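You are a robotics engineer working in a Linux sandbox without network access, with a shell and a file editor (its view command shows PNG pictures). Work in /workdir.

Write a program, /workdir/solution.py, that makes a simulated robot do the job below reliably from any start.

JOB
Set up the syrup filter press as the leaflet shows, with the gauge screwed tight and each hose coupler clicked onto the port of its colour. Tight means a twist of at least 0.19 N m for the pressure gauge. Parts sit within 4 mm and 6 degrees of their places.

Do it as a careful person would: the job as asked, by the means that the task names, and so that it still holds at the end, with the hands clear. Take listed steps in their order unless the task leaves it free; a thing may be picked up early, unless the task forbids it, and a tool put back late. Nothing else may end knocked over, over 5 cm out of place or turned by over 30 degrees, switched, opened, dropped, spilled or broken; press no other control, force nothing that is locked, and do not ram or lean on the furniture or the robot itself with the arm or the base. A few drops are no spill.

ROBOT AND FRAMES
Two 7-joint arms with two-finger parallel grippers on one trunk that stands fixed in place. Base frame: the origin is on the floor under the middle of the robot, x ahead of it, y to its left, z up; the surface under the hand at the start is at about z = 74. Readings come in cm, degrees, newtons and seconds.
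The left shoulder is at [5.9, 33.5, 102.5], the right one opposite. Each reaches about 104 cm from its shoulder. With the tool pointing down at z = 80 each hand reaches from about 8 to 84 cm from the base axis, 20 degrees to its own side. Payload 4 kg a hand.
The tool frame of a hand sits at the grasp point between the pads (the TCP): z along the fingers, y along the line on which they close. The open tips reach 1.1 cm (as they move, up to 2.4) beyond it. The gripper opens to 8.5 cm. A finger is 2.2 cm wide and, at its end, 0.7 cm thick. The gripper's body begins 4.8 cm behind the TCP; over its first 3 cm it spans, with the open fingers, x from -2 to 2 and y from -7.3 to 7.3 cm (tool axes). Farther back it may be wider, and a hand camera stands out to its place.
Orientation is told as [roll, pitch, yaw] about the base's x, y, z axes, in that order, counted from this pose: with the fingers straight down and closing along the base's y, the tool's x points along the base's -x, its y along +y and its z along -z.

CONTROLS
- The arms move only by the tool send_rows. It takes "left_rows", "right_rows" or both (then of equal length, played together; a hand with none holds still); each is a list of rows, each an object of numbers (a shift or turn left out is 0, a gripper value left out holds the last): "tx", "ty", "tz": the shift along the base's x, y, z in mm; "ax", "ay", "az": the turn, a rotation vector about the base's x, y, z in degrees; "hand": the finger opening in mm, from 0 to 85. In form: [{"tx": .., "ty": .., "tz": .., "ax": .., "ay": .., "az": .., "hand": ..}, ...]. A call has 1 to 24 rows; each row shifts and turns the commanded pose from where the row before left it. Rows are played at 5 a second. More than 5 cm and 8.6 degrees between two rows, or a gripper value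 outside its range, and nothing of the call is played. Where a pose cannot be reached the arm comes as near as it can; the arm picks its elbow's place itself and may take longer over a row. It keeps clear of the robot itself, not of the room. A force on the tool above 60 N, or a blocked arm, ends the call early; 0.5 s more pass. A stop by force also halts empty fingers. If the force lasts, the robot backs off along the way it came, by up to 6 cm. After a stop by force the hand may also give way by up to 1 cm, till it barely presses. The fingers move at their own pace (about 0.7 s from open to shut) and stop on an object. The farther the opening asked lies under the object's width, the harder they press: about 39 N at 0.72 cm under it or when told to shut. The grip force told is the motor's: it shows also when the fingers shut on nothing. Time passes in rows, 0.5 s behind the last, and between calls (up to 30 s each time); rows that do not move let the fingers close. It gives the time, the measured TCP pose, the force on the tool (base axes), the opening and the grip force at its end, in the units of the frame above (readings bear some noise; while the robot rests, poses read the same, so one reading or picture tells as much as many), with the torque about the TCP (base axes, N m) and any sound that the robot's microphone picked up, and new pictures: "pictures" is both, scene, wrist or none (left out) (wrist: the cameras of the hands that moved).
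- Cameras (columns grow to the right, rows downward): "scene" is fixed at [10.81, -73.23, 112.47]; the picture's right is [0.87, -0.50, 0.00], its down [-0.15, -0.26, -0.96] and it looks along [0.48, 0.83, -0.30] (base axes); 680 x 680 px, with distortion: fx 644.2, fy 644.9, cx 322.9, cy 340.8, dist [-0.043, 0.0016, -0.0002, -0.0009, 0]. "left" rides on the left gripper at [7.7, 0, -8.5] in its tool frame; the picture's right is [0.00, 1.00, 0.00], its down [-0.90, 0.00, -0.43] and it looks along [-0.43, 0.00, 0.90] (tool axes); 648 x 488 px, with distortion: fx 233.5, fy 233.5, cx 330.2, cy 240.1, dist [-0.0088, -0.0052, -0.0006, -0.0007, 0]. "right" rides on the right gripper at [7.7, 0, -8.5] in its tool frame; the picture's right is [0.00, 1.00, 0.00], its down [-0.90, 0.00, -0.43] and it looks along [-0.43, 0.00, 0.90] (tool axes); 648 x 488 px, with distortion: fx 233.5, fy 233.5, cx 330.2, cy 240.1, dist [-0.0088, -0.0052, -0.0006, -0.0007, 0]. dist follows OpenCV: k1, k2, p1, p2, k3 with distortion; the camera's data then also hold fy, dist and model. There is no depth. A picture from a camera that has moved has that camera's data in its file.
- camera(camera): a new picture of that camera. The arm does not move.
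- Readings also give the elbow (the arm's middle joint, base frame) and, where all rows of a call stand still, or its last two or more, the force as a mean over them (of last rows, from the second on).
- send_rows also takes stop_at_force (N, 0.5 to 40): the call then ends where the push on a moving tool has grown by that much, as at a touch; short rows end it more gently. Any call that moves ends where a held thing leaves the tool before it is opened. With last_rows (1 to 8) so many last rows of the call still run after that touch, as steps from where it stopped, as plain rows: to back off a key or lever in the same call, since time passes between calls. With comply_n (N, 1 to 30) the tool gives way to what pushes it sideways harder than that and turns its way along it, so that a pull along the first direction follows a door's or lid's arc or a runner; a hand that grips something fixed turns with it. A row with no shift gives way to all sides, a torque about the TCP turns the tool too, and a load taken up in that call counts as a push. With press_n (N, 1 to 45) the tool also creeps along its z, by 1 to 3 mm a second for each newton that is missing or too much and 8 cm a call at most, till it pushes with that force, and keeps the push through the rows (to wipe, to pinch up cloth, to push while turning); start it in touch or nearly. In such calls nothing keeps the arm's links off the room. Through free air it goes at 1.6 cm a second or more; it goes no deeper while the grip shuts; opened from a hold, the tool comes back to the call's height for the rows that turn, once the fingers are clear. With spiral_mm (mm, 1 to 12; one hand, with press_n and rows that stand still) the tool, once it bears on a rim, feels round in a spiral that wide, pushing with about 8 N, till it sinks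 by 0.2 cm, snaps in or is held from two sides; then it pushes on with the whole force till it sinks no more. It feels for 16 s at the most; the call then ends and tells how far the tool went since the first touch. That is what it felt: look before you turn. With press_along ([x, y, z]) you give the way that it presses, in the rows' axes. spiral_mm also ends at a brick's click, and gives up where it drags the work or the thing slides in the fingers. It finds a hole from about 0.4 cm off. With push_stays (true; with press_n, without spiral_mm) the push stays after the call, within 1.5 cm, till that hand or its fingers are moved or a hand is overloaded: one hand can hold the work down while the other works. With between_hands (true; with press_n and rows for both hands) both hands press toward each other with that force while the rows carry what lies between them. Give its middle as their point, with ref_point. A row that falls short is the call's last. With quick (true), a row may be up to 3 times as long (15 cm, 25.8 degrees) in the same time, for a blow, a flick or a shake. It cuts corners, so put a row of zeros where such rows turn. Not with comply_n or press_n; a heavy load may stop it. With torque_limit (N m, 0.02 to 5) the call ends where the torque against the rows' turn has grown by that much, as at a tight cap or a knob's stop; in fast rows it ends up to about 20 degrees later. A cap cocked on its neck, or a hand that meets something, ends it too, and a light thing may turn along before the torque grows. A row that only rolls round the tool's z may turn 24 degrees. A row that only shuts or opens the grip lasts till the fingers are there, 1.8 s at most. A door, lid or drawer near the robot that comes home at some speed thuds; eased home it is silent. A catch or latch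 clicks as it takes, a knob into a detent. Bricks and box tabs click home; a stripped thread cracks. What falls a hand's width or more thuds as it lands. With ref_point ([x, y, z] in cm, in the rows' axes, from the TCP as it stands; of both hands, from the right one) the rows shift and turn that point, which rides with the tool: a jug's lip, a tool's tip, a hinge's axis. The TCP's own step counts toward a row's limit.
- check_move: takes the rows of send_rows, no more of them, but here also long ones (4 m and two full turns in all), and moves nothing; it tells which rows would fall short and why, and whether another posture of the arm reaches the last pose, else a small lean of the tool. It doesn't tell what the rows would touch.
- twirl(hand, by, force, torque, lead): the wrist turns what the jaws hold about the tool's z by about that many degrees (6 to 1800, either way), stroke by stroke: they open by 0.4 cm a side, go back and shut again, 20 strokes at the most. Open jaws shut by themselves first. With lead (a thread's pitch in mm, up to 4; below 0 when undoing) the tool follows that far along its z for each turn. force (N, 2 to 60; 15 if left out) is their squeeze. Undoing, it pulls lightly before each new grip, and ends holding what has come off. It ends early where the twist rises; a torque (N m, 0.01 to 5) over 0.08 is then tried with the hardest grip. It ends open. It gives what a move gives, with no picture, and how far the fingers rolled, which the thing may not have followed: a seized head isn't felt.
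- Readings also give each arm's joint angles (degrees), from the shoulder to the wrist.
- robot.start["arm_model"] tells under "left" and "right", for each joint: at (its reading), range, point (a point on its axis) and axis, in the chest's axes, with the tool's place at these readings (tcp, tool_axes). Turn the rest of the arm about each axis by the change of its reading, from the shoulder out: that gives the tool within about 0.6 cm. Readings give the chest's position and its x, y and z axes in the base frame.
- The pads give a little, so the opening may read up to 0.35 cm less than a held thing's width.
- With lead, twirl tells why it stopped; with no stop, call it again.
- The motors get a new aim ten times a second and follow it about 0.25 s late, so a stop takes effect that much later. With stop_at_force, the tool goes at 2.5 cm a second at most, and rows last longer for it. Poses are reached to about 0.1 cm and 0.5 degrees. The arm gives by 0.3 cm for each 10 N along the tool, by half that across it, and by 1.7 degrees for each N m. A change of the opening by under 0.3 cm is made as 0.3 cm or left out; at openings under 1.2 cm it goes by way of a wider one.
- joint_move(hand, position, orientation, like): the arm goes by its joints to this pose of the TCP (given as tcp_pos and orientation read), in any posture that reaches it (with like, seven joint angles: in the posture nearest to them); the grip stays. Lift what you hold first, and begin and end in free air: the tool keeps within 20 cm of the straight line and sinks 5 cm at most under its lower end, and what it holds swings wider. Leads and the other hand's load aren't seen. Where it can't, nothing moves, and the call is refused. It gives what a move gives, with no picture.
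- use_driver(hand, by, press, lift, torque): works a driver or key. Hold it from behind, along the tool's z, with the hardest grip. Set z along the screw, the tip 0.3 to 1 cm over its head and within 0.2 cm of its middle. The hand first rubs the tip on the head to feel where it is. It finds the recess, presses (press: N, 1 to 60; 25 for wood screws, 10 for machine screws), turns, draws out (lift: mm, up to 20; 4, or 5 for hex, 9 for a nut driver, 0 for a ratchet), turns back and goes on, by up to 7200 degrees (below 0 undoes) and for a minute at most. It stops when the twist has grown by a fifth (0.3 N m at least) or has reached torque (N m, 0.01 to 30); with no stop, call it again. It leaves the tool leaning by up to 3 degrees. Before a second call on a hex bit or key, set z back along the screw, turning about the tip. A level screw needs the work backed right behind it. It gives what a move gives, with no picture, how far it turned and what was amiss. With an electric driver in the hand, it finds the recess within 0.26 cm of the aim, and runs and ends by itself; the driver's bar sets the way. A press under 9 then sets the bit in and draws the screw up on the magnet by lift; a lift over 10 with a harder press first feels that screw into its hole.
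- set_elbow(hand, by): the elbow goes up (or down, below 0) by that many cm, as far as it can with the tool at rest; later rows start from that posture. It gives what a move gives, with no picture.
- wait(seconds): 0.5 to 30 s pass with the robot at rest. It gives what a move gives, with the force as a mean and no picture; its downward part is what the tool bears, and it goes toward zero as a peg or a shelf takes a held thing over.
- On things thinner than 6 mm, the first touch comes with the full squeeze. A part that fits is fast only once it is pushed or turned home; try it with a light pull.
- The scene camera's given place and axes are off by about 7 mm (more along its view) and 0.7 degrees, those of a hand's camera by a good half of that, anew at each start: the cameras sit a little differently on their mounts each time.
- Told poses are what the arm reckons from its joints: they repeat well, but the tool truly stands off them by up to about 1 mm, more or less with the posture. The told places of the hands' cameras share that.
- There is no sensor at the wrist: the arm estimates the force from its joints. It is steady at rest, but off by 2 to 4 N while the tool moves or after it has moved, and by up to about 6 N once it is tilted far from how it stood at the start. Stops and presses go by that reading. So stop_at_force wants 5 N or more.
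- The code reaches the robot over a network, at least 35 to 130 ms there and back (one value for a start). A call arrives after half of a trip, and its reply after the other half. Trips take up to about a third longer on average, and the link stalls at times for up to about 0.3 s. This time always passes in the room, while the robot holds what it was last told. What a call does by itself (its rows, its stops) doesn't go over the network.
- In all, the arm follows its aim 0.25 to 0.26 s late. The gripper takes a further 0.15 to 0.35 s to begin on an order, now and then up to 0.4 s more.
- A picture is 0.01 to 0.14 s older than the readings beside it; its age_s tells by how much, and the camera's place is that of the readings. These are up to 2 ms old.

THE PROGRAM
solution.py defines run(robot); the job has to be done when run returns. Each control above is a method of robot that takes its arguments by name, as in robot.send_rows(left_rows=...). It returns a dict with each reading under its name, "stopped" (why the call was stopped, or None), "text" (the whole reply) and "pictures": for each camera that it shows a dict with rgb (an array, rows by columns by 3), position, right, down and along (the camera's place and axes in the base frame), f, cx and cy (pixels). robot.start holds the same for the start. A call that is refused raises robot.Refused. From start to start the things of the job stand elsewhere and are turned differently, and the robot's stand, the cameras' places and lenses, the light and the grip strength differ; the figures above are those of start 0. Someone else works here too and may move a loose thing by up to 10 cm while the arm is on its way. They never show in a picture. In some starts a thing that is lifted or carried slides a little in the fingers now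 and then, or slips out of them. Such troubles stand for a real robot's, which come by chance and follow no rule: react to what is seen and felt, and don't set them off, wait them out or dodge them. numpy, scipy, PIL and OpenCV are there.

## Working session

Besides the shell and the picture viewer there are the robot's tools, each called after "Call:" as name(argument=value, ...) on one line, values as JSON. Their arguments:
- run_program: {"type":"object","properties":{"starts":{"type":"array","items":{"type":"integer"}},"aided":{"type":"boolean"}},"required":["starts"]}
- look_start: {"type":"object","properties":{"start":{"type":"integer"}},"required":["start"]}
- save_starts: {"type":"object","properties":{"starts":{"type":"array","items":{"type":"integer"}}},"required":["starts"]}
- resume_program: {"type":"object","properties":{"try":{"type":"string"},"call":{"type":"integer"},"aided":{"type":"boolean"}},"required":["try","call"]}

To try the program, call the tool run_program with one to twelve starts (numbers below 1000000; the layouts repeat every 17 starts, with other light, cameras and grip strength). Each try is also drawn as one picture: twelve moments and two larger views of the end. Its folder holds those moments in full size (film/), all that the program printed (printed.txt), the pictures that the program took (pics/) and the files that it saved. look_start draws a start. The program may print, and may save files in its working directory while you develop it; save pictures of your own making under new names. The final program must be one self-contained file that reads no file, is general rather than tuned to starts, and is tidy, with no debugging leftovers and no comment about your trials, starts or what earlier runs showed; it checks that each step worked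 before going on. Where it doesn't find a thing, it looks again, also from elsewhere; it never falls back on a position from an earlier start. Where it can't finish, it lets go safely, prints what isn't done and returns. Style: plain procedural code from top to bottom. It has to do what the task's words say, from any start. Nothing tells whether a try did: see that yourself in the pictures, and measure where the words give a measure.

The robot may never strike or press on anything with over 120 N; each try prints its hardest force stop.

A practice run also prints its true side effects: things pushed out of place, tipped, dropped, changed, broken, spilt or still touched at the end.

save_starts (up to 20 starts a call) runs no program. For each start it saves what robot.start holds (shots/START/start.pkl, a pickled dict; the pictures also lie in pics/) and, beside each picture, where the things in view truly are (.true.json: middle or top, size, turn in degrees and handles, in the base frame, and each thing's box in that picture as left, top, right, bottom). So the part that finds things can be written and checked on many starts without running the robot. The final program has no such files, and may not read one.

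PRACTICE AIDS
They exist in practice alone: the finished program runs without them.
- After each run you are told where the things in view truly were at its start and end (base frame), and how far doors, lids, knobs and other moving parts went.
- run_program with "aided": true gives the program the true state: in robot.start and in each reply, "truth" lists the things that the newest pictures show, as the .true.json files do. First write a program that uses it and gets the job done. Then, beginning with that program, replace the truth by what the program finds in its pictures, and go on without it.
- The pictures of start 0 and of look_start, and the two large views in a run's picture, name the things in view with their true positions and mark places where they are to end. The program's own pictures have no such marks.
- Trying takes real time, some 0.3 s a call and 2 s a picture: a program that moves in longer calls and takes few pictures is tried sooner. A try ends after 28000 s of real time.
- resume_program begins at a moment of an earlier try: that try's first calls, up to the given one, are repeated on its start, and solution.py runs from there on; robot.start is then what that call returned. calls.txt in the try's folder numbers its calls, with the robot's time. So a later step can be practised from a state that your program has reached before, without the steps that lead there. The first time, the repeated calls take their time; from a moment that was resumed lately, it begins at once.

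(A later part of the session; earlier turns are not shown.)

```bash
cd /workdir && cat src/f_steps.py
```

```text
# ---------------------------------------------------------------- close looks

def is_seen(part, views):
    """Whether close views show a part as its pose says."""
    if part.kind in COUPLERS:
        return (edge_share(part, views)[0] > 0.25 and colour_share(part, views)[0] > 0.6
                and spill(part, views)[0] < (0.15 if part.pose[2, 3] < S.table + 5 else 1))
    return edge_share(part, views)[0] > (0.47 if part.kind == "gauge" else 0.38)


def track(part, view):
    """Fits a resting part to a close view; tells whether it is about where it was expected.

    A view from low down tells little about how far off the part is, so that stays as it was known.
    """
    pivot = part.pose[:3, 3]
    poses = [turned(part.pose, yaw * UP, pivot) for yaw in span(12 if part.kind in COUPLERS else 3, 3)]
    best_pose(part, [view], poses, level_shifts(0.7, 0.1), 1.0, evidence if part.kind == "gauge" else likeness)
    refine([part], [view], (0.3, 0.3, 0, 0, 0, 3), (3, 2, 1.5))
    part.seen = is_seen(part, [view])
    report('track', [part], [view])  # DEV
    ray = unit(pivot - view.told[:3, 3])
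    ahead = unit(ray * (1, 1, 0))
    part.pose = shifted(part.pose, ahead * (ahead @ (pivot - part.pose[:3, 3])) * ramp(-ray[2], 0.8, 0.35))
    return part.seen


def track_stand(view):
    """Fits the stand to a view, and takes along what is on it; tells whether it is known where it is."""
    all_in_place([view])
    before, (_, *riders) = S.stand.pose, with_riders(S.stand)
    refine([S.stand], [view], (0.15, 0.15, 0, 0, 0, 0.7), (5, 3, 2, 1.5))
    for part in riders:
        part.pose = S.stand.pose @ inv(before) @ part.pose
    report('stand', [S.stand], [view])  # DEV
    return S.stand.seen


def track_held(hand, part, view):
    """Finds how a part sits between the pads: as it was taken, unless it has clearly slid down or even swung."""
    def fit(swings, shifts):
        poses = [turned(taken, angle * pads[:3, 1], pads[:3, 3]) for angle in swings]
        best_pose(part, [view], poses, shifts @ pads[:3, :3].T, 1.0, evidence)
        refine([part], [view], (0.1, 0.1, 0.1, 0.7, 1.5, 0.7), (4, 3, 2), pads)
        return Record(pose=part.pose, score=max(evidence(part, [view])[0], 0), share=edge_share(part, [view])[0])

    taken, pads = part.pose, tool_pose(hand) @ frame((0, 0, 1.2))
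    when_lifted = part.source @ inv(taken) @ pads
    downs = unit(np.array([when_lifted[2, :3], pads[2, :3]]) * (-1, 0, -1))
    best, slid = fit([0], NO_SHIFT), fit([0], np.vstack([downs * length for length in np.arange(0.3, 1.7, 0.1)]))
    if slid.score > 1.1 * best.score + 6:
        best = slid
    if best.share < (0.5 if part.kind in THICK else 0.28):
        swung = fit(span(36, 4), level_shifts(3, 0.15)[:, [0, 2, 1]])
        print('NOTE swung?', best.score, best.share, swung.score, swung.share)  # DEV
        if swung.score > 1.3 * best.score + 6 and swung.share > best.share + 0.12:
            best = swung
    part.pose = best.pose
    print('held moved', *[pads[:3, :3].T @ v for v in difference(taken, part.pose)])  # DEV
    report('held', [part], [view])  # DEV


# ---------------------------------------------------------------- taking and bringing

PRESS_GIVE = 0.05  # how far a press leaves the commanded pose under the tool at least, for each newton
MOST_SLIDE = 1.6  # how much lower than thought a part may hang in the fingers


def is_loaded(hand):
    return opening_of(hand) > 0.6 and S.reply[hand + "_grip_force"] > 8


def holding(hand):
    return is_loaded(hand) and not S.events & {SLIPPED, BUMPED}


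def height_over(hand, tool):
    return tool_pose(hand)[2, 3] - tool[2, 3]


def carry(hand, part, tools, step=0.6, **options):
    """Moves a part as long as it is held; tells whether it got to the last pose."""
    if not holding(hand):
        return False
    held = inv(tool_pose(hand)) @ part.pose
    arrived = move(hand, tools, step, **options)
    part.pose = tool_pose(hand) @ held
    return arrived and holding(hand)


def rise_to(hand, pose):
    """Takes the open hand up in two goes, since a press leaves the commanded pose uncertain."""
    for _ in range(2):
        move(hand, [pose], 0.6)
        S.aim[hand] = tool_pose(hand)


def let_go(hand, rise=0.0):
    if is_loaded(hand):
        set_fingers(hand, min(opening_of(hand) + OPEN_BY - 0.2, 8.5))
    if rise:
        rise_to(hand, shifted(S.aim[hand], rise * UP))
    move(hand, [backed(S.aim[hand], APPROACH)], 1.0)


def grasp(part, goals, grips=None):
    """Closes a hand on a part by a grip that suits one of the goals; returns the hand, or None."""
    part.seen = False
    for plan in islice(plans(part, goals, grips=grips), 6):
        hand, grip = plan.hand, plan.grip
        print('PLAN', part.kind, describe(plan))  # DEV
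        park(OTHER[hand], part.pose[:3, 3])
        if BUMPED in S.events or reach_for(hand, backed(part.pose @ plan.tool, APPROACH), grip.opening):
            break
    else:
        return None
    view = look(hand)
    if BUMPED in S.events or not all([all_in_place([view]), track(part, view)]):
        return None
    tool, part.source, part.seen = part.pose @ plan.tool, part.pose, False
    move(hand, [backed(tool, APPROACH - 1), tool], 0.5, stop_at_force=10)
    if norm(difference(tool, tool_pose(hand))[0]) < 0.3:
        set_fingers(hand, 0)
        if abs(opening_of(hand) - grip.width) < 0.45:
            off_middle = apply(inv(plan.tool), COUPLER_LENGTH / 2 * UP)[1] * (part.kind in COUPLERS)
            part.pose = shifted(part.pose, -off_middle * tool[:3, 1])
            return hand
    if S.reply[hand + "_grip_force"] > 1.5:
        set_fingers(hand, max(grip.opening, opening_of(hand) + 0.5))
    move(hand, [backed(tool, APPROACH)], 1.0)
    return None


def pick_up(part, goals, grips=None):
    """Grasps and lifts a part, by feel if it has fallen and may be caught; returns the hand, or None."""
    hand = grasp(part, goals, grips)
    if hand:
        carry(hand, part, [shifted(S.aim[hand], LIFT * UP)], 1.0, **{"stop_at_force": 15} if part.fell else {})
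    return hand if hand and holding(hand) else None


def bring_over(hand, part, make_goals):
    """Carries a part over a goal and lines it up by sight; returns the tool's way in, or None."""
    for attempt in range(5):
        for tools in deliveries(hand, part, make_goals(part)):
            shift, turn = difference(tool_pose(hand), tools[0])
            if attempt and norm(shift) < 0.8 and norm(turn) < 4:
                return tools
            if travel(hand, tools[0], load=part) or not holding(hand):
                break
        else:
            break
        if not holding(hand):
            break
        view = look(hand)
        track_held(hand, part, view)
        if not track_stand(view):
            break
    return None


def insert(hand, part, make_goals, enter):
    """Brings a held part to a goal and sets it in by a given means, in up to three goes."""
    for _ in range(3):
        tools = bring_over(hand, part, make_goals) if holding(hand) else None
        if tools is None:
            break
        if enter(hand, part, tools):
            return holding(hand)
        carry(hand, part, [shifted(S.aim[hand], -height_over(hand, tools[0]) * UP)])
    return False


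def touch_down(hand, part, tools):
    """Lowers a part till it rests; tells whether it does so at about the goal's height."""
    resting = tools[-1] @ inv(tool_pose(hand)) @ part.pose
    carry(hand, part, [tools[0], shifted(tools[-1], -MOST_SLIDE * UP)], 0.25, stop_at_force=6)
    if height_over(hand, tools[-1]) > MOST_SLIDE:
        return False
    part.pose = resting
    return True


def set_down(hand, part, goals):
    """Lays a held part down at one of some goals; tells whether that worked."""
    if not insert(hand, part, lambda _: goals, touch_down):
        return False
    let_go(hand)
    return True


def empty_hand(hand, part):
    """Puts a part that is still held back, else on a free spot, else on whatever lies below."""
    on_table = [pose for spot in free_spots(part, 3) for pose in resting_poses(part.kind, spot)]
    for poses in ([part.source], on_table):
        S.events.clear()
        if not is_loaded(hand) or set_down(hand, part, [rest_goal(part, pose) for pose in poses]):
            return
    move(hand, [shifted(S.aim[hand], (S.table - S.aim[hand][2, 3]) * UP)], 0.5, stop_at_force=6)
    let_go(hand)


def push_down(hand, force, poses=(), **options):
    """Presses down with a force, standing still or going through some poses, and eases off again."""
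    rows = rows_through(S.aim[hand], poses) or 8 * [{}]
    if call("send_rows", **{hand + "_rows": rows}, press_n=force, press_along=[0, 0, -1], **options)["stopped"]:
        S.aim[hand] = tool_pose(hand)
    else:
        aim = [S.aim[hand], *poses][-1]
        reached = shifted(aim, height_over(hand, aim) * UP)
        S.aim[hand] = shifted(reached, -PRESS_GIVE * force * UP)
        move(hand, [reached])


def lay_over(part):
    """Moves a part to where it can be gripped well, unless it lies so; tells whether it had to."""
    enough, direct = DIRECT + 2 * (part.kind in THICK), cheapest(part, goals_for(part), 20)
    if direct < enough:
        return False
    goals = layovers(part, enough - 0.2)
    grips = None
    if part.kind in THICK:
        grips = [*grips_on(part.kind), *rim_grips(part.kind)]
    elif part.kind in COUPLERS and cheapest(part, goals, 20) > 20:
        grips = [*pinches(part)]
    plan = next(plans(part, goals, grips=grips), None)
    if plan is None or plan.goal.cost > direct + 1.5:
        return False
    hand = pick_up(part, goals, grips)
    if hand:
        set_down(hand, part, goals)
    return True


# ---------------------------------------------------------------- plates

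def plate_offsets(plate):
    """How far the next plate is from its place: along the rails, across or up, and in degrees."""
    x, y, z = apply(in_stand(plate), (0, 0, TALL[plate.kind] / 2)) - (0, 0, PLATE_SEAT + TALL[plate.kind] / 2)
    yaw = wrap(2 * heading(in_stand(plate)[:3, 0])) / 2
    return abs(x - stack_place(len(S.stack))), np.hypot(y, z), np.hypot(yaw, lean(plate.pose))


def is_hanging(plate):
    along, across, angle = plate_offsets(plate)
    return along < TAIL_FACE - HEAD_FACE and across < 1 and angle < 12


def is_home(plate):
    along, across, angle = plate_offsets(plate)
    return np.hypot(along, across) < 0.3 and angle < 4


def track_hanging(plate, view):
    """Fits a plate that has been let go on the rails."""
    ears = frame((0, 0, EAR_LOW))
    settled = shifted(plate.pose, (S.stand.pose[2, 3] + RAIL_TOP - (plate.pose @ ears)[2, 3]) * UP)
    upright = frame((settled @ ears)[:3, 3], heading(settled[:3, 0])) @ inv(ears)
    best_pose(plate, [view], [settled, upright], level_shifts(0.4, 0.1), 1.0)
    refine([plate], [view], (0.3, 0.3, 0.1, 2, 2, 2), (3, 2, 1.5), plate.pose @ ears)
    plate.seen = is_seen(plate, [view])


def lower_plate(hand, plate, tools):
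    """Lowers a plate till its ears are just over the rails, then takes it along them."""
    if carry(hand, plate, [tools[0], shifted(tools[1], MOST_SLIDE * UP)], stop_at_force=8):
        carry(hand, plate, tools[1:2], 0.3, stop_at_force=8)
    early = height_over(hand, tools[1])
    if early > MOST_SLIDE:
        return False
    if S.reply["stopped"]:
        slid = (early + 0.35) * UP
        plate.pose, tools = shifted(plate.pose, -slid), shifted(tools, slid)
    carry(hand, plate, tools[1:], 0.3, stop_at_force=8)
    return True


def slide_home(hand, plate):
    """Takes a plate that hangs on the rails along them to the stack."""
    way = goals_for(plate)[0].way[1:] @ frame(yaw=0 if in_stand(plate)[0, 0] > 0 else 180)
    carry(hand, plate, [shifted(S.aim[hand], 0.25 * UP), *way[1:] @ inv(plate.pose) @ tool_pose(hand)],
          0.3, stop_at_force=8)


def hang_plate(plate):
    """One go at hanging a plate against the stack, and a look at how it hangs."""
    home, hand = goals_for(plate)[:1], None
    if is_home(plate):
        pass
    elif is_hanging(plate) and cheapest(plate, home, 20) < 20:
        hand = grasp(plate, home)
        if hand:
            slide_home(hand, plate)
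    elif not lay_over(plate):
        hand = pick_up(plate, goals_for(plate))
        hand = hand if hand and insert(hand, plate, goals_for, lower_plate) else None
    if hand:
        let_go(hand)
        view = look(hand)
        track_stand(view)
        track_hanging(plate, view)
        report('placed', [plate], [view])  # DEV
    plate.done = plate.seen and is_home(plate)


# ---------------------------------------------------------------- couplers

def click_on(hand, coupler, tools):
    """Sets a coupler over its port; tells whether it sits on the port, clicked or not."""
    if carry(hand, coupler, [tools[0], shifted(tools[-1], -0.9 * UP)], 0.2, stop_at_force=6) or not holding(hand):
        return False
    held = inv(tool_pose(hand)) @ coupler.pose
    if height_over(hand, tools[-1]) > 0.75:
        push_down(hand, 15, spiral_mm=5)
    coupler.pose = tool_pose(hand) @ held
    return CLICKED in S.events or -0.55 < height_over(hand, tools[-1]) < 0.75


def grip_barb(hand, coupler):
    """Shifts the grip from a standing coupler's body to its barb, where the fingers bear on its collar."""
    collar = gather([Record(pose=port_pose(coupler.kind, PORT_SEAT + 0.15), solids=coupler.solids[:2])])
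    tools = np.array([shifted(S.aim[hand], rise * UP) for rise in np.arange(1.0, 6, 0.1)])
    clear = room_for(collar, tools, skin(finger_solids(BARB_WIDTH), 0.3)) > 0.1
    set_fingers(hand, 2 * COUPLER_RADIUS + OPEN_BY)
    rise_to(hand, tools[clear.argmax()])
    set_fingers(hand, 0)
    return abs(opening_of(hand) - BARB_WIDTH) < 0.6


def press_home(hand, coupler):
    """Presses a coupler that sits on its port harder and harder; tells whether it has clicked."""
    seated = S.aim[hand][2, 3]
    for force in (20, 28):
        if CLICKED not in S.events and S.aim[hand][2, 3] > seated - 0.3:
            push_down(hand, force)
    if CLICKED not in S.events and grip_barb(hand, coupler):
        for force in (36, 45, 45):
            if CLICKED not in S.events:
                push_down(hand, force)
    return CLICKED in S.events


def fit_coupler(coupler):
    """One go at clicking a coupler onto its port."""
    hand = None if lay_over(coupler) else pick_up(coupler, goals_for(coupler))
    if hand and insert(hand, coupler, goals_for, click_on):
        coupler.done = press_home(hand, coupler)
        coupler.pose = seat_of(coupler)
        let_go(hand, 1.5)


# ---------------------------------------------------------------- gauge

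THREAD_PITCH, TIGHT = 0.15, 0.19


def pipe_turn(tool, angle):
    """A tool pose, turned about the pipe and lowered or raised as the thread leads."""
    return shifted(turned(tool, angle * UP, on_stand(PORT_X, 0, 0)[:3, 3]), THREAD_PITCH * angle / 360 * UP)


def stroke_angles(hand, gauge, tool):
    """The angles, in tightening order, through which the hand is free to turn about the pipe."""
    ends = []
    for side in (1, -1):
        angles = side * np.arange(6, 85, 6)
        tools = np.array([pipe_turn(tool, angle) for angle in angles])
        free = (strain(hand, tools) < 0.9) & (clearance(hand, tools, GAUGE_WIDTH + OPEN_BY, surroundings(gauge)) > 0.3)
        ends.append(side * max(30, 6 * np.cumprod(free).sum()))
    return np.linspace(*ends, int(np.ceil((ends[0] - ends[1]) / 7.5)) + 1)


def start_thread(hand, gauge, tools):
    """Sets the gauge on the pipe, turns it under a light push, and tells by a pull whether it has caught."""
    angles = stroke_angles(hand, gauge, tools[-1])
    carry(hand, gauge, [pipe_turn(tools[0], angle) for angle in np.linspace(0, angles[0], 12)])
    seated = pipe_turn(tools[-1], angles[0])
    missed = carry(hand, gauge, [shifted(seated, -0.4 * UP)], 0.15, stop_at_force=6)
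    held = inv(tool_pose(hand)) @ gauge.pose
    if missed or not holding(hand) or height_over(hand, seated) > 0.8 + MOST_SLIDE:
        return False
    if gauge.misses:
        push_down(hand, 9, spiral_mm=5)
    push_down(hand, 6, [pipe_turn(S.aim[hand], angle - angles[0]) for angle in angles[1:]])
    gauge.pose, turned_in = tool_pose(hand) @ held, S.aim[hand]
    if carry(hand, gauge, [shifted(turned_in, 0.8 * UP)], 0.08, stop_at_force=7):
        gauge.misses += 1
        return False
    carry(hand, gauge, [turned_in])
    gauge.stroke = [pipe_turn(shifted(turned_in, -0.15 * UP), angle - angles[-1]) for angle in angles]
    return True


def release_twist(hand):
    """Opens the fingers and tells the twist that they bore."""
    twist = S.reply[hand + "_wrist_torque"][2]
    set_fingers(hand, GAUGE_WIDTH + 1.0)
    return twist - S.reply[hand + "_wrist_torque"][2]


def screw_in(hand, stroke):
    """Turns the gauge stroke by stroke till it has twice in a row borne well over the twist that is asked."""
    borne = [0, release_twist(hand)]
    for _ in range(int(2500 / (7.5 * len(stroke))) + 6):
        here = np.argmin([norm(difference(S.aim[hand], tool)[1]) for tool in stroke])
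        move(hand, stroke[here::-1])
        take_up_drift(hand)
        set_fingers(hand, 0)
        if abs(opening_of(hand) - GAUGE_WIDTH) > 0.45:
            return False
        if borne[-1] > 1.5 * TIGHT or not move(hand, stroke[1:], torque_limit=0.6):
            move(hand, [pipe_turn(S.aim[hand], -angle) for angle in range(1, 11)])
        borne.append(release_twist(hand))
        print('twist', round(borne[-1], 2))  # DEV
        if borne[-2] > 1.5 * TIGHT and borne[-1] > 2 * TIGHT:
            return True
    return False


def fit_gauge(gauge):
    """One go at screwing the gauge onto its pipe, or at going on with that."""
    if gauge.threaded and norm(difference(gauge.pose, seat_of(gauge))[0]) < 0.8:
        hand = grasp(gauge, goals_for(gauge))
        if hand:
            gauge.stroke = [pipe_turn(S.aim[hand], angle) for angle in stroke_angles(hand, gauge, S.aim[hand])]
    else:
        hand = None if lay_over(gauge) else pick_up(gauge, goals_for(gauge))
        gauge.threaded = bool(hand) and insert(hand, gauge, goals_for, start_thread)
    if hand and gauge.threaded:
        gauge.done = screw_in(hand, gauge.stroke)
        gauge.pose = seat_of(gauge)
        let_go(hand)


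# ---------------------------------------------------------------- the job

GOES = 12


def note_installed(part):
    if part.kind in THICK:
        for earlier, pushed in zip(S.stack, pushed_stack(along_rails(part) - THICK[part.kind] / 2)):
            earlier.pose = pushed.pose
    (S.stack if part.kind in THICK else S.fitted).append(part)


def install(kind):
    """Has goes at one step of the leaflet till it is seen, heard or felt to have worked; tells whether it has."""
    step = hang_plate if kind in THICK else fit_coupler if kind in COUPLERS else fit_gauge
    part = min([t for t in others(*S.stack) if t.kind == kind], key=lambda t: norm(in_stand(t)[:3, 3]),
               default=thing(kind, S.stand.pose))
    for go in range(GOES):
        if not (part.seen and S.stand.seen or find(part)):
            return False
        if go: print('AGAIN', kind)  # DEV
        S.events.clear()
        step(part)
        part.fell |= SLIPPED in S.events
        for hand in filter(is_loaded, HANDS):
            empty_hand(hand, part)
        if part.done:
            note_installed(part)
            return True
    return False


def run(robot):
    begin(robot)
    to_do = [*STACK, *FITTINGS]
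    if survey():
        while to_do and install(to_do[0]):
            del to_do[0]
        for hand in HANDS:
            park(hand)
    print("Not done: " + ", ".join(to_do) if to_do else "The press is set up.")
```

```bash
cd /workdir && cat pr; cat seg; ./pr 026_start79 '.' 230 | tail -45
```

```text
#!/bin/bash
# pr run [grep-pattern]
sed 's/ q \[[^]]*\]//; s/; the commanded pose.*//; s/ (\(left\|right\) hand)//' /workdir/runs/$1/printed.txt | grep -E "${2:-.}" | cut -c1-${3:-230}
#!/bin/bash
# seg run from to [width]
./pr $1 . 400 | sed 's/ T \[[^]]*\]//; s/send_ //; s/stop_at_force/saf/; s/ the force on the tool changed.*/ force/; s/  */ /g' | awk -v a=$2 -v b=$3 '/^ #[0-9]/{n=substr($1,2)+0} n>=a && n<=b' | cut -c1-${4:-170}
located frame [ 44.08  29.92  79.92  55.21 -13.8   82.06] edge 0.32 col 0.1 err [ 1.28  5.22 -0.68] true yaw -100.0 tilt 0
   #234 496.9 send_ l  [33.19, 41.15, 107.99] [-2.8, -0.8, 72.8] F [0.3, 0.7, 0.6] T [-0.02, 0.0, 0.04] w 8.52
   #235 498.6 send_ l  [32.05, 49.44, 109.96] [-0.1, -0.1, 90.3] F [0.3, 0.9, 2.0] T [0.04, -0.02, 0.16] w 8.52
   #237 501.4 send_ r  [48.08, -36.99, 103.91] [0.3, -0.2, -149.9] F [-0.1, -0.4, 0.1] T [-0.11, -0.03, -0.06] w 8.52
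   #238 camera right
guess frame [59.11 -8.77 85.53 -5.7  -8.59 89.53] edge 0.48 col 0.27 err [ 18.61 -12.47   3.73] true yaw -97.0 tilt 0
   mounts [ 0.32  0.36 -0.15 -0.4   0.1  -0.2 ] [ 0.2   0.2  -0.21 -0.33  0.12  0.17]
   #240 510.7 send_ r  [49.79, -17.56, 102.39] [21.6, -1.7, -85.8] F [-0.6, 0.3, -0.7] T [-0.26, -0.21, -0.09] w 8.52
   #241 512.2 send_ r  [50.46, -9.78, 101.7] [26.5, -14.6, -63.4] F [-0.8, 0.9, -1.8] T [-0.19, -0.34, -0.08] w 8.52
   #242 camera right
   #244 515.0 send_ r  [48.5, -8.94, 100.34] [6.3, -38.0, -10.4] F [-0.3, 1.8, -0.7] T [-0.23, -0.27, -0.25] w 8.52
   #245 516.9 send_ r  [47.0, -8.27, 99.19] [-26.6, -37.7, 39.5] F [-0.9, 1.3, -0.8] T [-0.2, -0.37, -0.22] w 8.52
   #246 camera right
located frame [58.79 -8.69 85.4  -3.35 -9.   90.02] edge 0.18 col 0.93 err [ 18.29 -12.39   3.6 ] true yaw -97.0 tilt 0
   #248 523.8 send_ r  [43.36, -14.06, 100.13] [-4.5, -35.8, 7.7] F [-1.1, 1.7, -2.0] T [-0.27, -0.44, -0.21] w 8.52
   #249 526.0 send_ r  [36.97, -24.23, 101.81] [12.3, -16.1, -37.8] F [-0.9, 0.6, -1.0] T [-0.16, -0.46, -0.01] w 8.52
   #250 528.5 send_ r  [28.77, -37.3, 104.03] [0.1, -0.1, -89.9] F [0.3, -1.0, -0.4] T [0.08, -0.04, 0.08] w 8.52
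   #251 camera right
guess frame [ 58.4   -9.17  85.03  -4.66   0.11 -83.55] edge 0.39 col 0.27 err [ 17.9  -12.87   3.23] true yaw -97.0 tilt 0
   mounts [ 0.32  0.36 -0.15 -0.4   0.1  -0.2 ] [ 0.2   0.2  -0.21 -0.33  0.12  0.17]
   #253 537.0 send_ r  [32.2, -30.07, 102.27] [8.8, -7.9, -78.5] F [-1.2, 0.3, -1.7] T [-0.21, -0.32, -0.01] w 8.52
   #254 538.7 send_ r  [36.39, -21.09, 100.01] [15.3, -22.4, -66.2] F [-0.9, 1.1, -0.4] T [-0.25, -0.32, -0.02] w 8.52
   #255 541.7 send_ r  [45.56, -1.43, 95.17] [0.0, -59.8, -30.1] F [0.9, 3.0, -2.1] T [-0.37, -0.51, -0.27] w 8.52
   #256 camera right
   #258 545.5 send_ r  [49.14, -6.63, 96.05] [39.5, -2.8, -102.0] F [-1.3, 1.5, -1.7] T [-0.16, -0.41, -0.23] w 8.52
   #259 547.6 send_ r  [51.37, -9.94, 96.67] [15.8, 25.4, -142.5] F [-1.4, 1.0, -2.1] T [-0.23, -0.56, -0.24] w 8.52
   #260 549.6 send_ r  [52.43, -12.72, 97.14] [-15.5, 21.0, 172.5] F [0.6, 0.4, -0.2] T [-0.11, -0.09, 0.02] w 8.52
   #261 551.9 send_ r  [52.74, -16.51, 97.73] [-26.1, -15.0, 127.6] F [1.7, -2.1, 0.6] T [0.19, 0.16, 0.06] w 8.52
   #262 555.2 send_ r  [59.15, -21.16, 98.53] [26.7, -37.7, 50.8] F [2.4, -1.3, 0.3] T [-0.09, 0.25, 0.34] w 8.52
   #263 camera right
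located frame [ 41.63   2.85  78.04 -13.5  -69.37 -14.42] edge 0.58 col 0.71 err [ 1.13 -0.85 -3.76] true yaw -97.0 tilt 0
guess frame [ 41.63   2.85  78.04 -13.5  -69.37 -14.42] edge 0.17 col 0.04 err [ 1.13 -0.85 -3.76] true yaw -97.0 tilt 0
   mounts [ 0.32  0.36 -0.15 -0.4   0.1  -0.2 ] [ 0.2   0.2  -0.21 -0.33  0.12  0.17]
   #265 566.2 send_ r  [47.38, -9.11, 95.41] [-10.0, -31.8, 127.2] F [1.7, -1.4, -0.6] T [0.13, 0.23, 0.12] w 8.52
   #266 567.7 send_ r  [45.07, -4.26, 94.12] [-16.3, -25.5, 153.9] F [1.6, 0.1, 1.1] T [-0.24, -0.03, 0.17] w 8.52
   #267 camera right
   #269 569.9 send_ r  [42.06, -1.99, 94.93] [-7.1, -18.9, 120.9] F [1.0, -0.3, -0.1] T [-0.09, 0.03, 0.03] w 8.52
   #270 571.6 send_ r  [39.07, 0.23, 95.75] [-7.7, -13.3, 90.9] F [-2.1, -0.8, -0.4] T [0.05, -0.53, -0.12] w 8.52
   #271 camera right
located frame [ 42.15  40.58  76.86 -51.2  -97.53 -11.94] edge 0.56 col 0.24 err [-0.65 15.88 -3.74] true yaw -100.0 tilt 0
   #273 583.0 send_ r  [32.11, -38.6, 109.93] [0.0, -0.1, 60.0] F [1.7, -0.6, 0.5] T [-0.06, 0.15, -0.11] w 8.52
Not done: frame, end plate, wedge, red coupler, green coupler, gauge
   #274 camera scene
cpu 124 wall 672
                                                                                                                                                                                                                                      
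```

```bash
cd /workdir && cat src/e_steps.py
```

```text
# ---------------------------------------------------------------- looking round

LOOKOUTS = (44, 24, 0), (54, 17, 0), (40, 36, 25), (34, 20, 0)  # how far ahead and aside, and how far turned out
LIKELY = 0.2


def begin(robot):
    vars(S).clear()
    S.robot, S.reply, S.things, S.stack, S.table = robot, robot.start, [], [], TABLE_HEIGHT
    chest = frame(robot.start["chest position"])
    chest[:3, :3] = np.transpose(robot.start["chest axes"])
    S.shoulder = {hand: apply(chest, (6.0, 33.3 * SIDE[hand], 0)) for hand in HANDS}
    S.aim = {hand: tool_pose(hand) for hand in HANDS}
    S.mount = {hand: np.eye(4) for hand in HANDS}  # DEV
    S.stand, S.parking, S.fitted, S.events, S.eyes = None, {}, [], set(), []
    S.random = np.random.default_rng(0)


def travel_to_any(hand, tools, costs, opening=None):
    """Goes to the cheapest of some tool poses that is free and can be reached."""
    swing = norm(posture(hand, tools).joints - posture(hand, S.aim[hand]).joints, axis=1)
    costs = costs + effort(hand, tools[:, None]) + swing / 600
    order = [n for n in np.argsort(costs) if np.isfinite(costs[n])]
    world = surroundings()
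    free = (n for n in order if clearance(hand, tools[n:n + 1], 8.5, world)[0] > 2.5)
    return any(travel(hand, tools[n], opening) for n in islice(free, 3))


@lru_cache(None)
def attitudes():
    """Tool poses at the origin in many orientations, and the tilt of each."""
    choices = [(0, 0)] + list(product((15, 30, 45, 60), range(0, 360, 30)))
    tools = [frame(yaw=toward, pitch=tilt) @ frame(yaw=turn - toward) @ FINGERS_DOWN
             for tilt, toward in choices for turn in range(0, 360, 30)]
    return np.array(tools), np.repeat([tilt for tilt, _ in choices], 12)


def park(hand, clear_of=None):
    """Takes a hand up and out to its own side, away from the stand and from a place."""
    middle = S.stand.pose[1, 3]
    wide = clear_of is not None and SIDE[hand] * (clear_of[1] - middle) > 14
    if hand in S.parking and norm(S.aim[hand][:3, 3] - S.parking[hand].place) < 1 and S.parking[hand].wide >= wide:
        return True
    tools, tilts = attitudes()
    places = [(32, middle + SIDE[hand] * aside, S.table + 36) for aside in range(76 if wide else 44, 20, -8)]
    costs = np.concatenate([tilts / 60 + 0.4 * n for n in range(len(places))])
    if not travel_to_any(hand, np.vstack([shifted(tools, place) for place in places]), costs):
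        return False
    S.parking[hand] = Record(place=S.aim[hand][:3, 3], wide=wide)
    return True


def view_of(hand, target, reach, turn=None):
    """A picture of a place from about some distance, or None.

    turn is the yaw wished for the hand; the picture is to differ from the last few.
    """
    tools, tilts = attitudes()
    tools = shifted(tools, target - tools[:, :3, :3] @ (3 - 0.1 * reach, 0, reach))
    world, eyes = surroundings(), tools[:, :3] @ (7.7, 0, -8.5, 1)
    costs = tilts / 80 + [2.0 * (first_hit(world, eye, target[None])[0] < 0.8) for eye in eyes]
    if turn is not None:
        costs += abs(wrap(heading(tools[:, :3, 1].T) - 90 - turn)) / 60
    for eye in S.eyes[-4:]:
        costs += ramp(norm(eyes - eye, axis=1), 16, 4)
    park(OTHER[hand], target)
    if not travel_to_any(hand, tools, costs, 8.5):
        return None
    view = look(hand)
    S.eyes.append(view.told[:3, 3])
    return view


def look_at(target, reach, views):
    """Adds a picture of a place to some views, by the hand on its side if it can; tells whether it did."""
    for hand in sorted(HANDS, key=lambda hand: norm(S.shoulder[hand] - target) + 0.3 * norm(S.aim[hand][:3, 3] - target)):
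        view = view_of(hand, target, reach)
        if view:
            views.append(view)
            return True
    return False


def fit_leaflet(views):
    """Fits the leaflet together with the plinth that it stands on."""
    pair, shifts = [t for t in S.things if t.kind in ("leaflet", "plinth")], level_shifts(2.5, 0.25)
    best = shifts[sum(evidence(item, views, shifts, 1.0) for item in pair).argmax()]
    for item in pair:
        item.pose = shifted(item.pose, best)
    refine(pair, views, (0.4, 0.4, 0, 0, 0, 1.5), (3, 2, 1.5))


def find_press(views):
    """Finds the stand and the two racks and calibrates the cameras by them; tells whether all three fit."""
    S.things, S.mount = [], {hand: np.eye(4) for hand in HANDS}
    for kind in ("stand", *RACKS):
        S.things += filter(None, [detect(kind, views)])
    if len(S.things) < 3:
        return False
    refine(S.things, views, (0.7, 0.7, 0, 0, 0, 3), (14, 10, 8, 5, 3, 2, 1.5), calibrate=HANDS)
    report('first', S.things, views)  # DEV
    return all(edge_share(item, views)[0] > 0.45 for item in S.things)


def survey():
    """Looks from high up, from place after place, till the things of the job are found; tells whether they are."""
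    views = [make_view(hand, S.reply) for hand in HANDS]
    middle = np.mean([S.aim[hand][1, 3] for hand in HANDS]) + 7
    for ahead, aside, yaw in LOOKOUTS:
        for hand in HANDS:
            place = ahead, middle + aside * SIDE[hand], S.table + HIGH
            rise_high(hand)
            swing_to(hand, frame(place, 180 + yaw * SIDE[hand], 26) @ FINGERS_DOWN)
        views = views[-4:] + [look(hand) for hand in HANDS]
        if find_press(views):
            break
    else:
        return False
    S.stand, *racks = S.things
    leaflet = detect("leaflet", views)
    S.things += [leaflet, thing("plinth", leaflet.pose @ inv(LEAFLET_ON_PLINTH))]
    for hand, rack in zip(HANDS[::-1], sorted(racks, key=lambda rack: rack.pose[1, 3])):
        views += filter(None, [view_of(hand, rack.pose[:3, 3] + 16 * UP, 9, -90 * SIDE[hand])])
    refine([S.stand, *racks], views, (0.7, 0.7, 0, 0, 0, 3), (8, 5, 3, 2, 1.5, 1.5), calibrate=HANDS)
    fit_leaflet(views)
    report('second', S.things, views)  # DEV
    S.things = others(*racks)
    for rack in racks:
        S.things.append(thing(rack.kind.replace("rack", "holder"), rack.pose))
        S.things += [thing(kind, rack.pose @ frame(slot)) for kind, slot in zip(RACKS[rack.kind], slots(rack.kind))]
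    for item in S.things:
        item.seen = True
    for kind in FITTINGS:
        part = detect(kind, views)
        report('glimpse', [part] if part else [], views)  # DEV
        if part and part.score > LIKELY:
            S.things.append(part)
    corners = np.vstack([apply(t.pose, skin(t.solids, 30)) for t in S.things])
    S.ground = cv2.convexHull(corners[:, :2].astype(np.float32))
    return True


def with_riders(base):
    """A thing and the parts that rest on it."""
    solid = gather([base])
    raised = [t for t in S.things if t.kind in COLOUR and apply(t.pose, 2 * UP)[2] > S.table + 2.4]
    return [base] + [t for t in raised if room_for(solid, t.pose[None], skin(t.solids, 0.7))[0] < 0.5]


def follow_if_moved(base, views):
    """Tells whether the stand or a holder is as known; if not, searches for it together with what rests on it."""
    def share():
        votes, counts = zip(*[edge_votes(item, views) for item in group])
        return np.sum(votes) / sum(counts) if sum(counts) > 120 else np.nan

    def place(poses):
        for item, pose in zip(group, poses):
            item.pose = pose

    group = with_riders(base)
    known = best = np.array([item.pose for item in group])
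    as_known = share()
    base.seen |= as_known > 0.3
    if not as_known < 0.15:
        return True
    for reach, step, blur in ((11, 0.5, 2.0), (1.6, 0.2, 1.0), (0.3, 0.1, 0.5)):
        shifts, fits = level_shifts(reach, step), []
        for yaw in span(3 * reach, 4 * step):
            poses = turned(best, yaw * UP, best[0, :3, 3])
            place(poses)
            scores = sum(evidence(item, views, shifts, blur) for item in group)
            fits.append((scores.max(), shifted(poses, shifts[scores.argmax()])))
        best = max(fits, key=lambda fit: fit[0])[1]
    place(best)
    print('MOVED', base.kind, round(as_known, 2), round(share(), 2), *difference(known[0], best[0]))  # DEV
    base.seen = share() > 0.33
    if not base.seen:
        place(known)
    return base.seen and norm(difference(known[0], best[0])[0]) < 0.5


def all_in_place(views):
    """Whether the stand and the holders are where they were, as far as some views show them."""
    return all([follow_if_moved(base, views) for base in S.things if base.kind.endswith(("stand", "holder"))])


def overviews(near):
    """Places to look at: one where a thing was last, then others all round the stand."""
    places = [S.stand.pose[:3, 3] + (ahead, aside, 0) for ahead, aside in product((-12, 8), (0, -20, 20, -42, 42))]
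    return [np.r_[place[:2], S.table + 8] for place in sorted([near, *places], key=lambda place: norm(place - near))]


def find_on_table(part, views):
    """A coupler or the upright gauge on the table, confirmed from close by, or None."""
    guess = detect(part.kind, views)
    report('found', [guess] if guess else [], views)  # DEV
    if guess and guess.score > LIKELY and look_at(apply(guess.pose, 2 * UP), 10, views):
        guess = detect(part.kind, views[-2:])
        if guess and guess.score > LIKELY and track(guess, views[-1]):
            return guess
    return None


def find_fallen(part, views, least, refuted):
    """A part in any pose, confirmed from two sides with at least some share of its edges, or None.

    Places that a close look does not confirm are added to the refuted ones.
    """
    large, guess = part.kind in THICK, locate(part, views, refuted)
    for _ in range(2):
        report('guess', [guess], views)  # DEV
        if guess.score < LIKELY:
            break
        place, close = guess.place, []
        S.things.append(guess)
        for _ in range(2):
            look_at(place, 18 if large else 10, close)
        S.things, guess.source = others(guess), part.source
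        guess = locate(guess, views[-2:] + close if large or len(close) < 2 else close)
        report('located', [guess], close)  # DEV
        clear = close and is_seen(guess, close) and guess.score > (LIKELY if part.kind in COUPLERS else least)
        if clear and norm(guess.place - place) < (3 if large else 1.5):
            return guess
        refuted.append(place)
        if not clear:
            break
    return None


def find(part):
    """Looks from place after place till a loose part and the stand are both seen; tells whether they are."""
    views, refuted = [], []
    if not part.seen:
        S.things = others(part)
    as_laid_out = part.kind in COUPLERS or (part.kind == "gauge" and not part.fell and lean(part.pose) < 10)
    for place in overviews((S.stand if part.seen else part).pose[:3, 3]):
        if not look_at(place, 22, views):
            continue
        all_in_place(views[-3:])
        found = not part.seen and as_laid_out and find_on_table(part, views[-3:])
        if not (found or part.seen) and len(views) > 2:
            found = find_fallen(part, views[-4:], 0.56 - 0.02 * len(views), refuted)
        if found:
            part.pose, part.seen = found.pose, True
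            S.things.append(part)
        if part.seen and S.stand.seen:
            return True
    return False
```

```bash
cd /workdir && ./pr 026_start79 '.' 200 | grep -n -E 'PLAN|placed|track|guess|located|MOVED' | tail -32; ./pr 026_start79 '^ *#' 200 | wc -l
```

```text
81:track frame [44.6  34.56 80.6   0.   -0.   80.08] edge 0.54 col 0.83 err [ 0.1  -0.04 -0.  ] true yaw -100.0 tilt 0
98:placed frame [  -1.51    0.05   10.12    0.04   -0.42 -179.73] edge 0.56 col 1.0 err [ 0.07 -0.02  0.02] true yaw -97.0 tilt 0
99:PLAN waffle r3.0/10:0.9
107:track waffle [ 41.21 -27.2   81.3    0.    -0.   -90.81] edge 0.77 col 1.0 err [ 0.01 -0.    0.  ] true yaw -91.0 tilt 0
129:placed waffle [ 0.12  0.06 10.1   0.04 -0.19 -0.06] edge 0.69 col 1.0 err [ 0.05  0.03 -0.  ] true yaw -97.0 tilt 0
130:PLAN frame l3.0/0:0.5
136:track frame [45.45 39.5  80.6   0.   -0.   79.7 ] edge 0.58 col 0.83 err [ 0.05 -0.   -0.  ] true yaw -100.0 tilt 0
154:placed frame [   1.71    0.05   10.14    0.21   -0.36 -179.94] edge 0.74 col 1.0 err [0.07 0.01 0.04] true yaw -97.0 tilt 0
155:PLAN waffle r3.0/0:0.7
161:track waffle [ 41.13 -32.17  81.3    0.    -0.   -90.9 ] edge 0.75 col 1.0 err [0.03 0.03 0.  ] true yaw -91.0 tilt 0
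177:placed waffle [ 3.38  0.05 10.09  0.08 -0.17  0.08] edge 0.8 col 1.0 err [ 0.04  0.02 -0.01] true yaw -97.0 tilt 0
178:PLAN frame l3.0/0:0.5
185:track frame [46.35 44.64 80.6   0.   -0.   79.92] edge 0.26 col 0.03 err [ 3.55 19.94 -0.  ] true yaw -100.0 tilt 0
197:guess frame [ 42.23  23.77  82.8   73.56 -98.94   9.48] edge 0.47 col 0.84 err [-0.57 -0.93  2.2 ] true yaw -100.0 tilt 0
204:located frame [33.91 65.56 88.96 11.44 -2.86 87.07] edge 0.25 col 0.71 err [-8.89 40.86  8.36] true yaw -100.0 tilt 0
207:guess frame [ 48.84  70.2   76.12  -1.86 103.92   4.91] edge 0.1 col 1.0 err [ 6.04 45.5  -4.48] true yaw -100.0 tilt 0
212:guess frame [  47.65   70.58   75.69   -2.82  -89.99 -179.67] edge 0.15 col 1.0 err [ 4.85 45.88 -4.91] true yaw -100.0 tilt 0
217:guess frame [42.86 24.76 80.58  0.29 -0.13 80.03] edge 0.65 col 0.94 err [ 0.06  0.06 -0.02] true yaw -100.0 tilt 0
221:guess frame [ 41.91   6.19  81.27  -7.2  -78.4   55.81] edge 0.41 col 0.51 err [ 1.01 -0.71 -0.53] true yaw -97.0 tilt 0
230:located frame [ 56.38 -16.76  87.59   1.54  29.49  11.57] edge 0.55 col 0.24 err [ 15.88 -20.46   5.79] true yaw -97.0 tilt 0
231:guess frame [ 56.38 -16.76  87.59   1.54  29.49  11.57] edge 0.56 col 0.14 err [ 15.88 -20.46   5.79] true yaw -97.0 tilt 0
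241:located frame [ 55.74 -12.56  86.95   1.36  35.96  -1.47] edge 0.47 col 0.1 err [ 15.24 -16.26   5.15] true yaw -97.0 tilt 0
244:guess frame [ 58.04 -12.52  84.29 -12.37 -53.27  86.54] edge 0.28 col 0.1 err [ 17.54 -16.22   2.49] true yaw -97.0 tilt 0
255:located frame [ 41.85  27.76  80.85  13.09  87.29 122.88] edge 0.23 col 1.0 err [-0.95  3.06  0.25] true yaw -100.0 tilt 0
258:guess frame [  41.34    5.71   82.25 -124.32  -81.42  -13.86] edge 0.31 col 0.71 err [ 0.44 -1.19  0.45] true yaw -97.0 tilt 0
271:located frame [ 44.08  29.92  79.92  55.21 -13.8   82.06] edge 0.32 col 0.1 err [ 1.28  5.22 -0.68] true yaw -100.0 tilt 0
276:guess frame [59.11 -8.77 85.53 -5.7  -8.59 89.53] edge 0.48 col 0.27 err [ 18.61 -12.47   3.73] true yaw -97.0 tilt 0
284:located frame [58.79 -8.69 85.4  -3.35 -9.   90.02] edge 0.18 col 0.93 err [ 18.29 -12.39   3.6 ] true yaw -97.0 tilt 0
289:guess frame [ 58.4   -9.17  85.03  -4.66   0.11 -83.55] edge 0.39 col 0.27 err [ 17.9  -12.87   3.23] true yaw -97.0 tilt 0
301:located frame [ 41.63   2.85  78.04 -13.5  -69.37 -14.42] edge 0.58 col 0.71 err [ 1.13 -0.85 -3.76] true yaw -97.0 tilt 0
302:guess frame [ 41.63   2.85  78.04 -13.5  -69.37 -14.42] edge 0.17 col 0.04 err [ 1.13 -0.85 -3.76] true yaw -97.0 tilt 0
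310:located frame [ 42.15  40.58  76.86 -51.2  -97.53 -11.94] edge 0.56 col 0.24 err [-0.65 15.88 -3.74] true yaw -100.0 tilt 0
220
```

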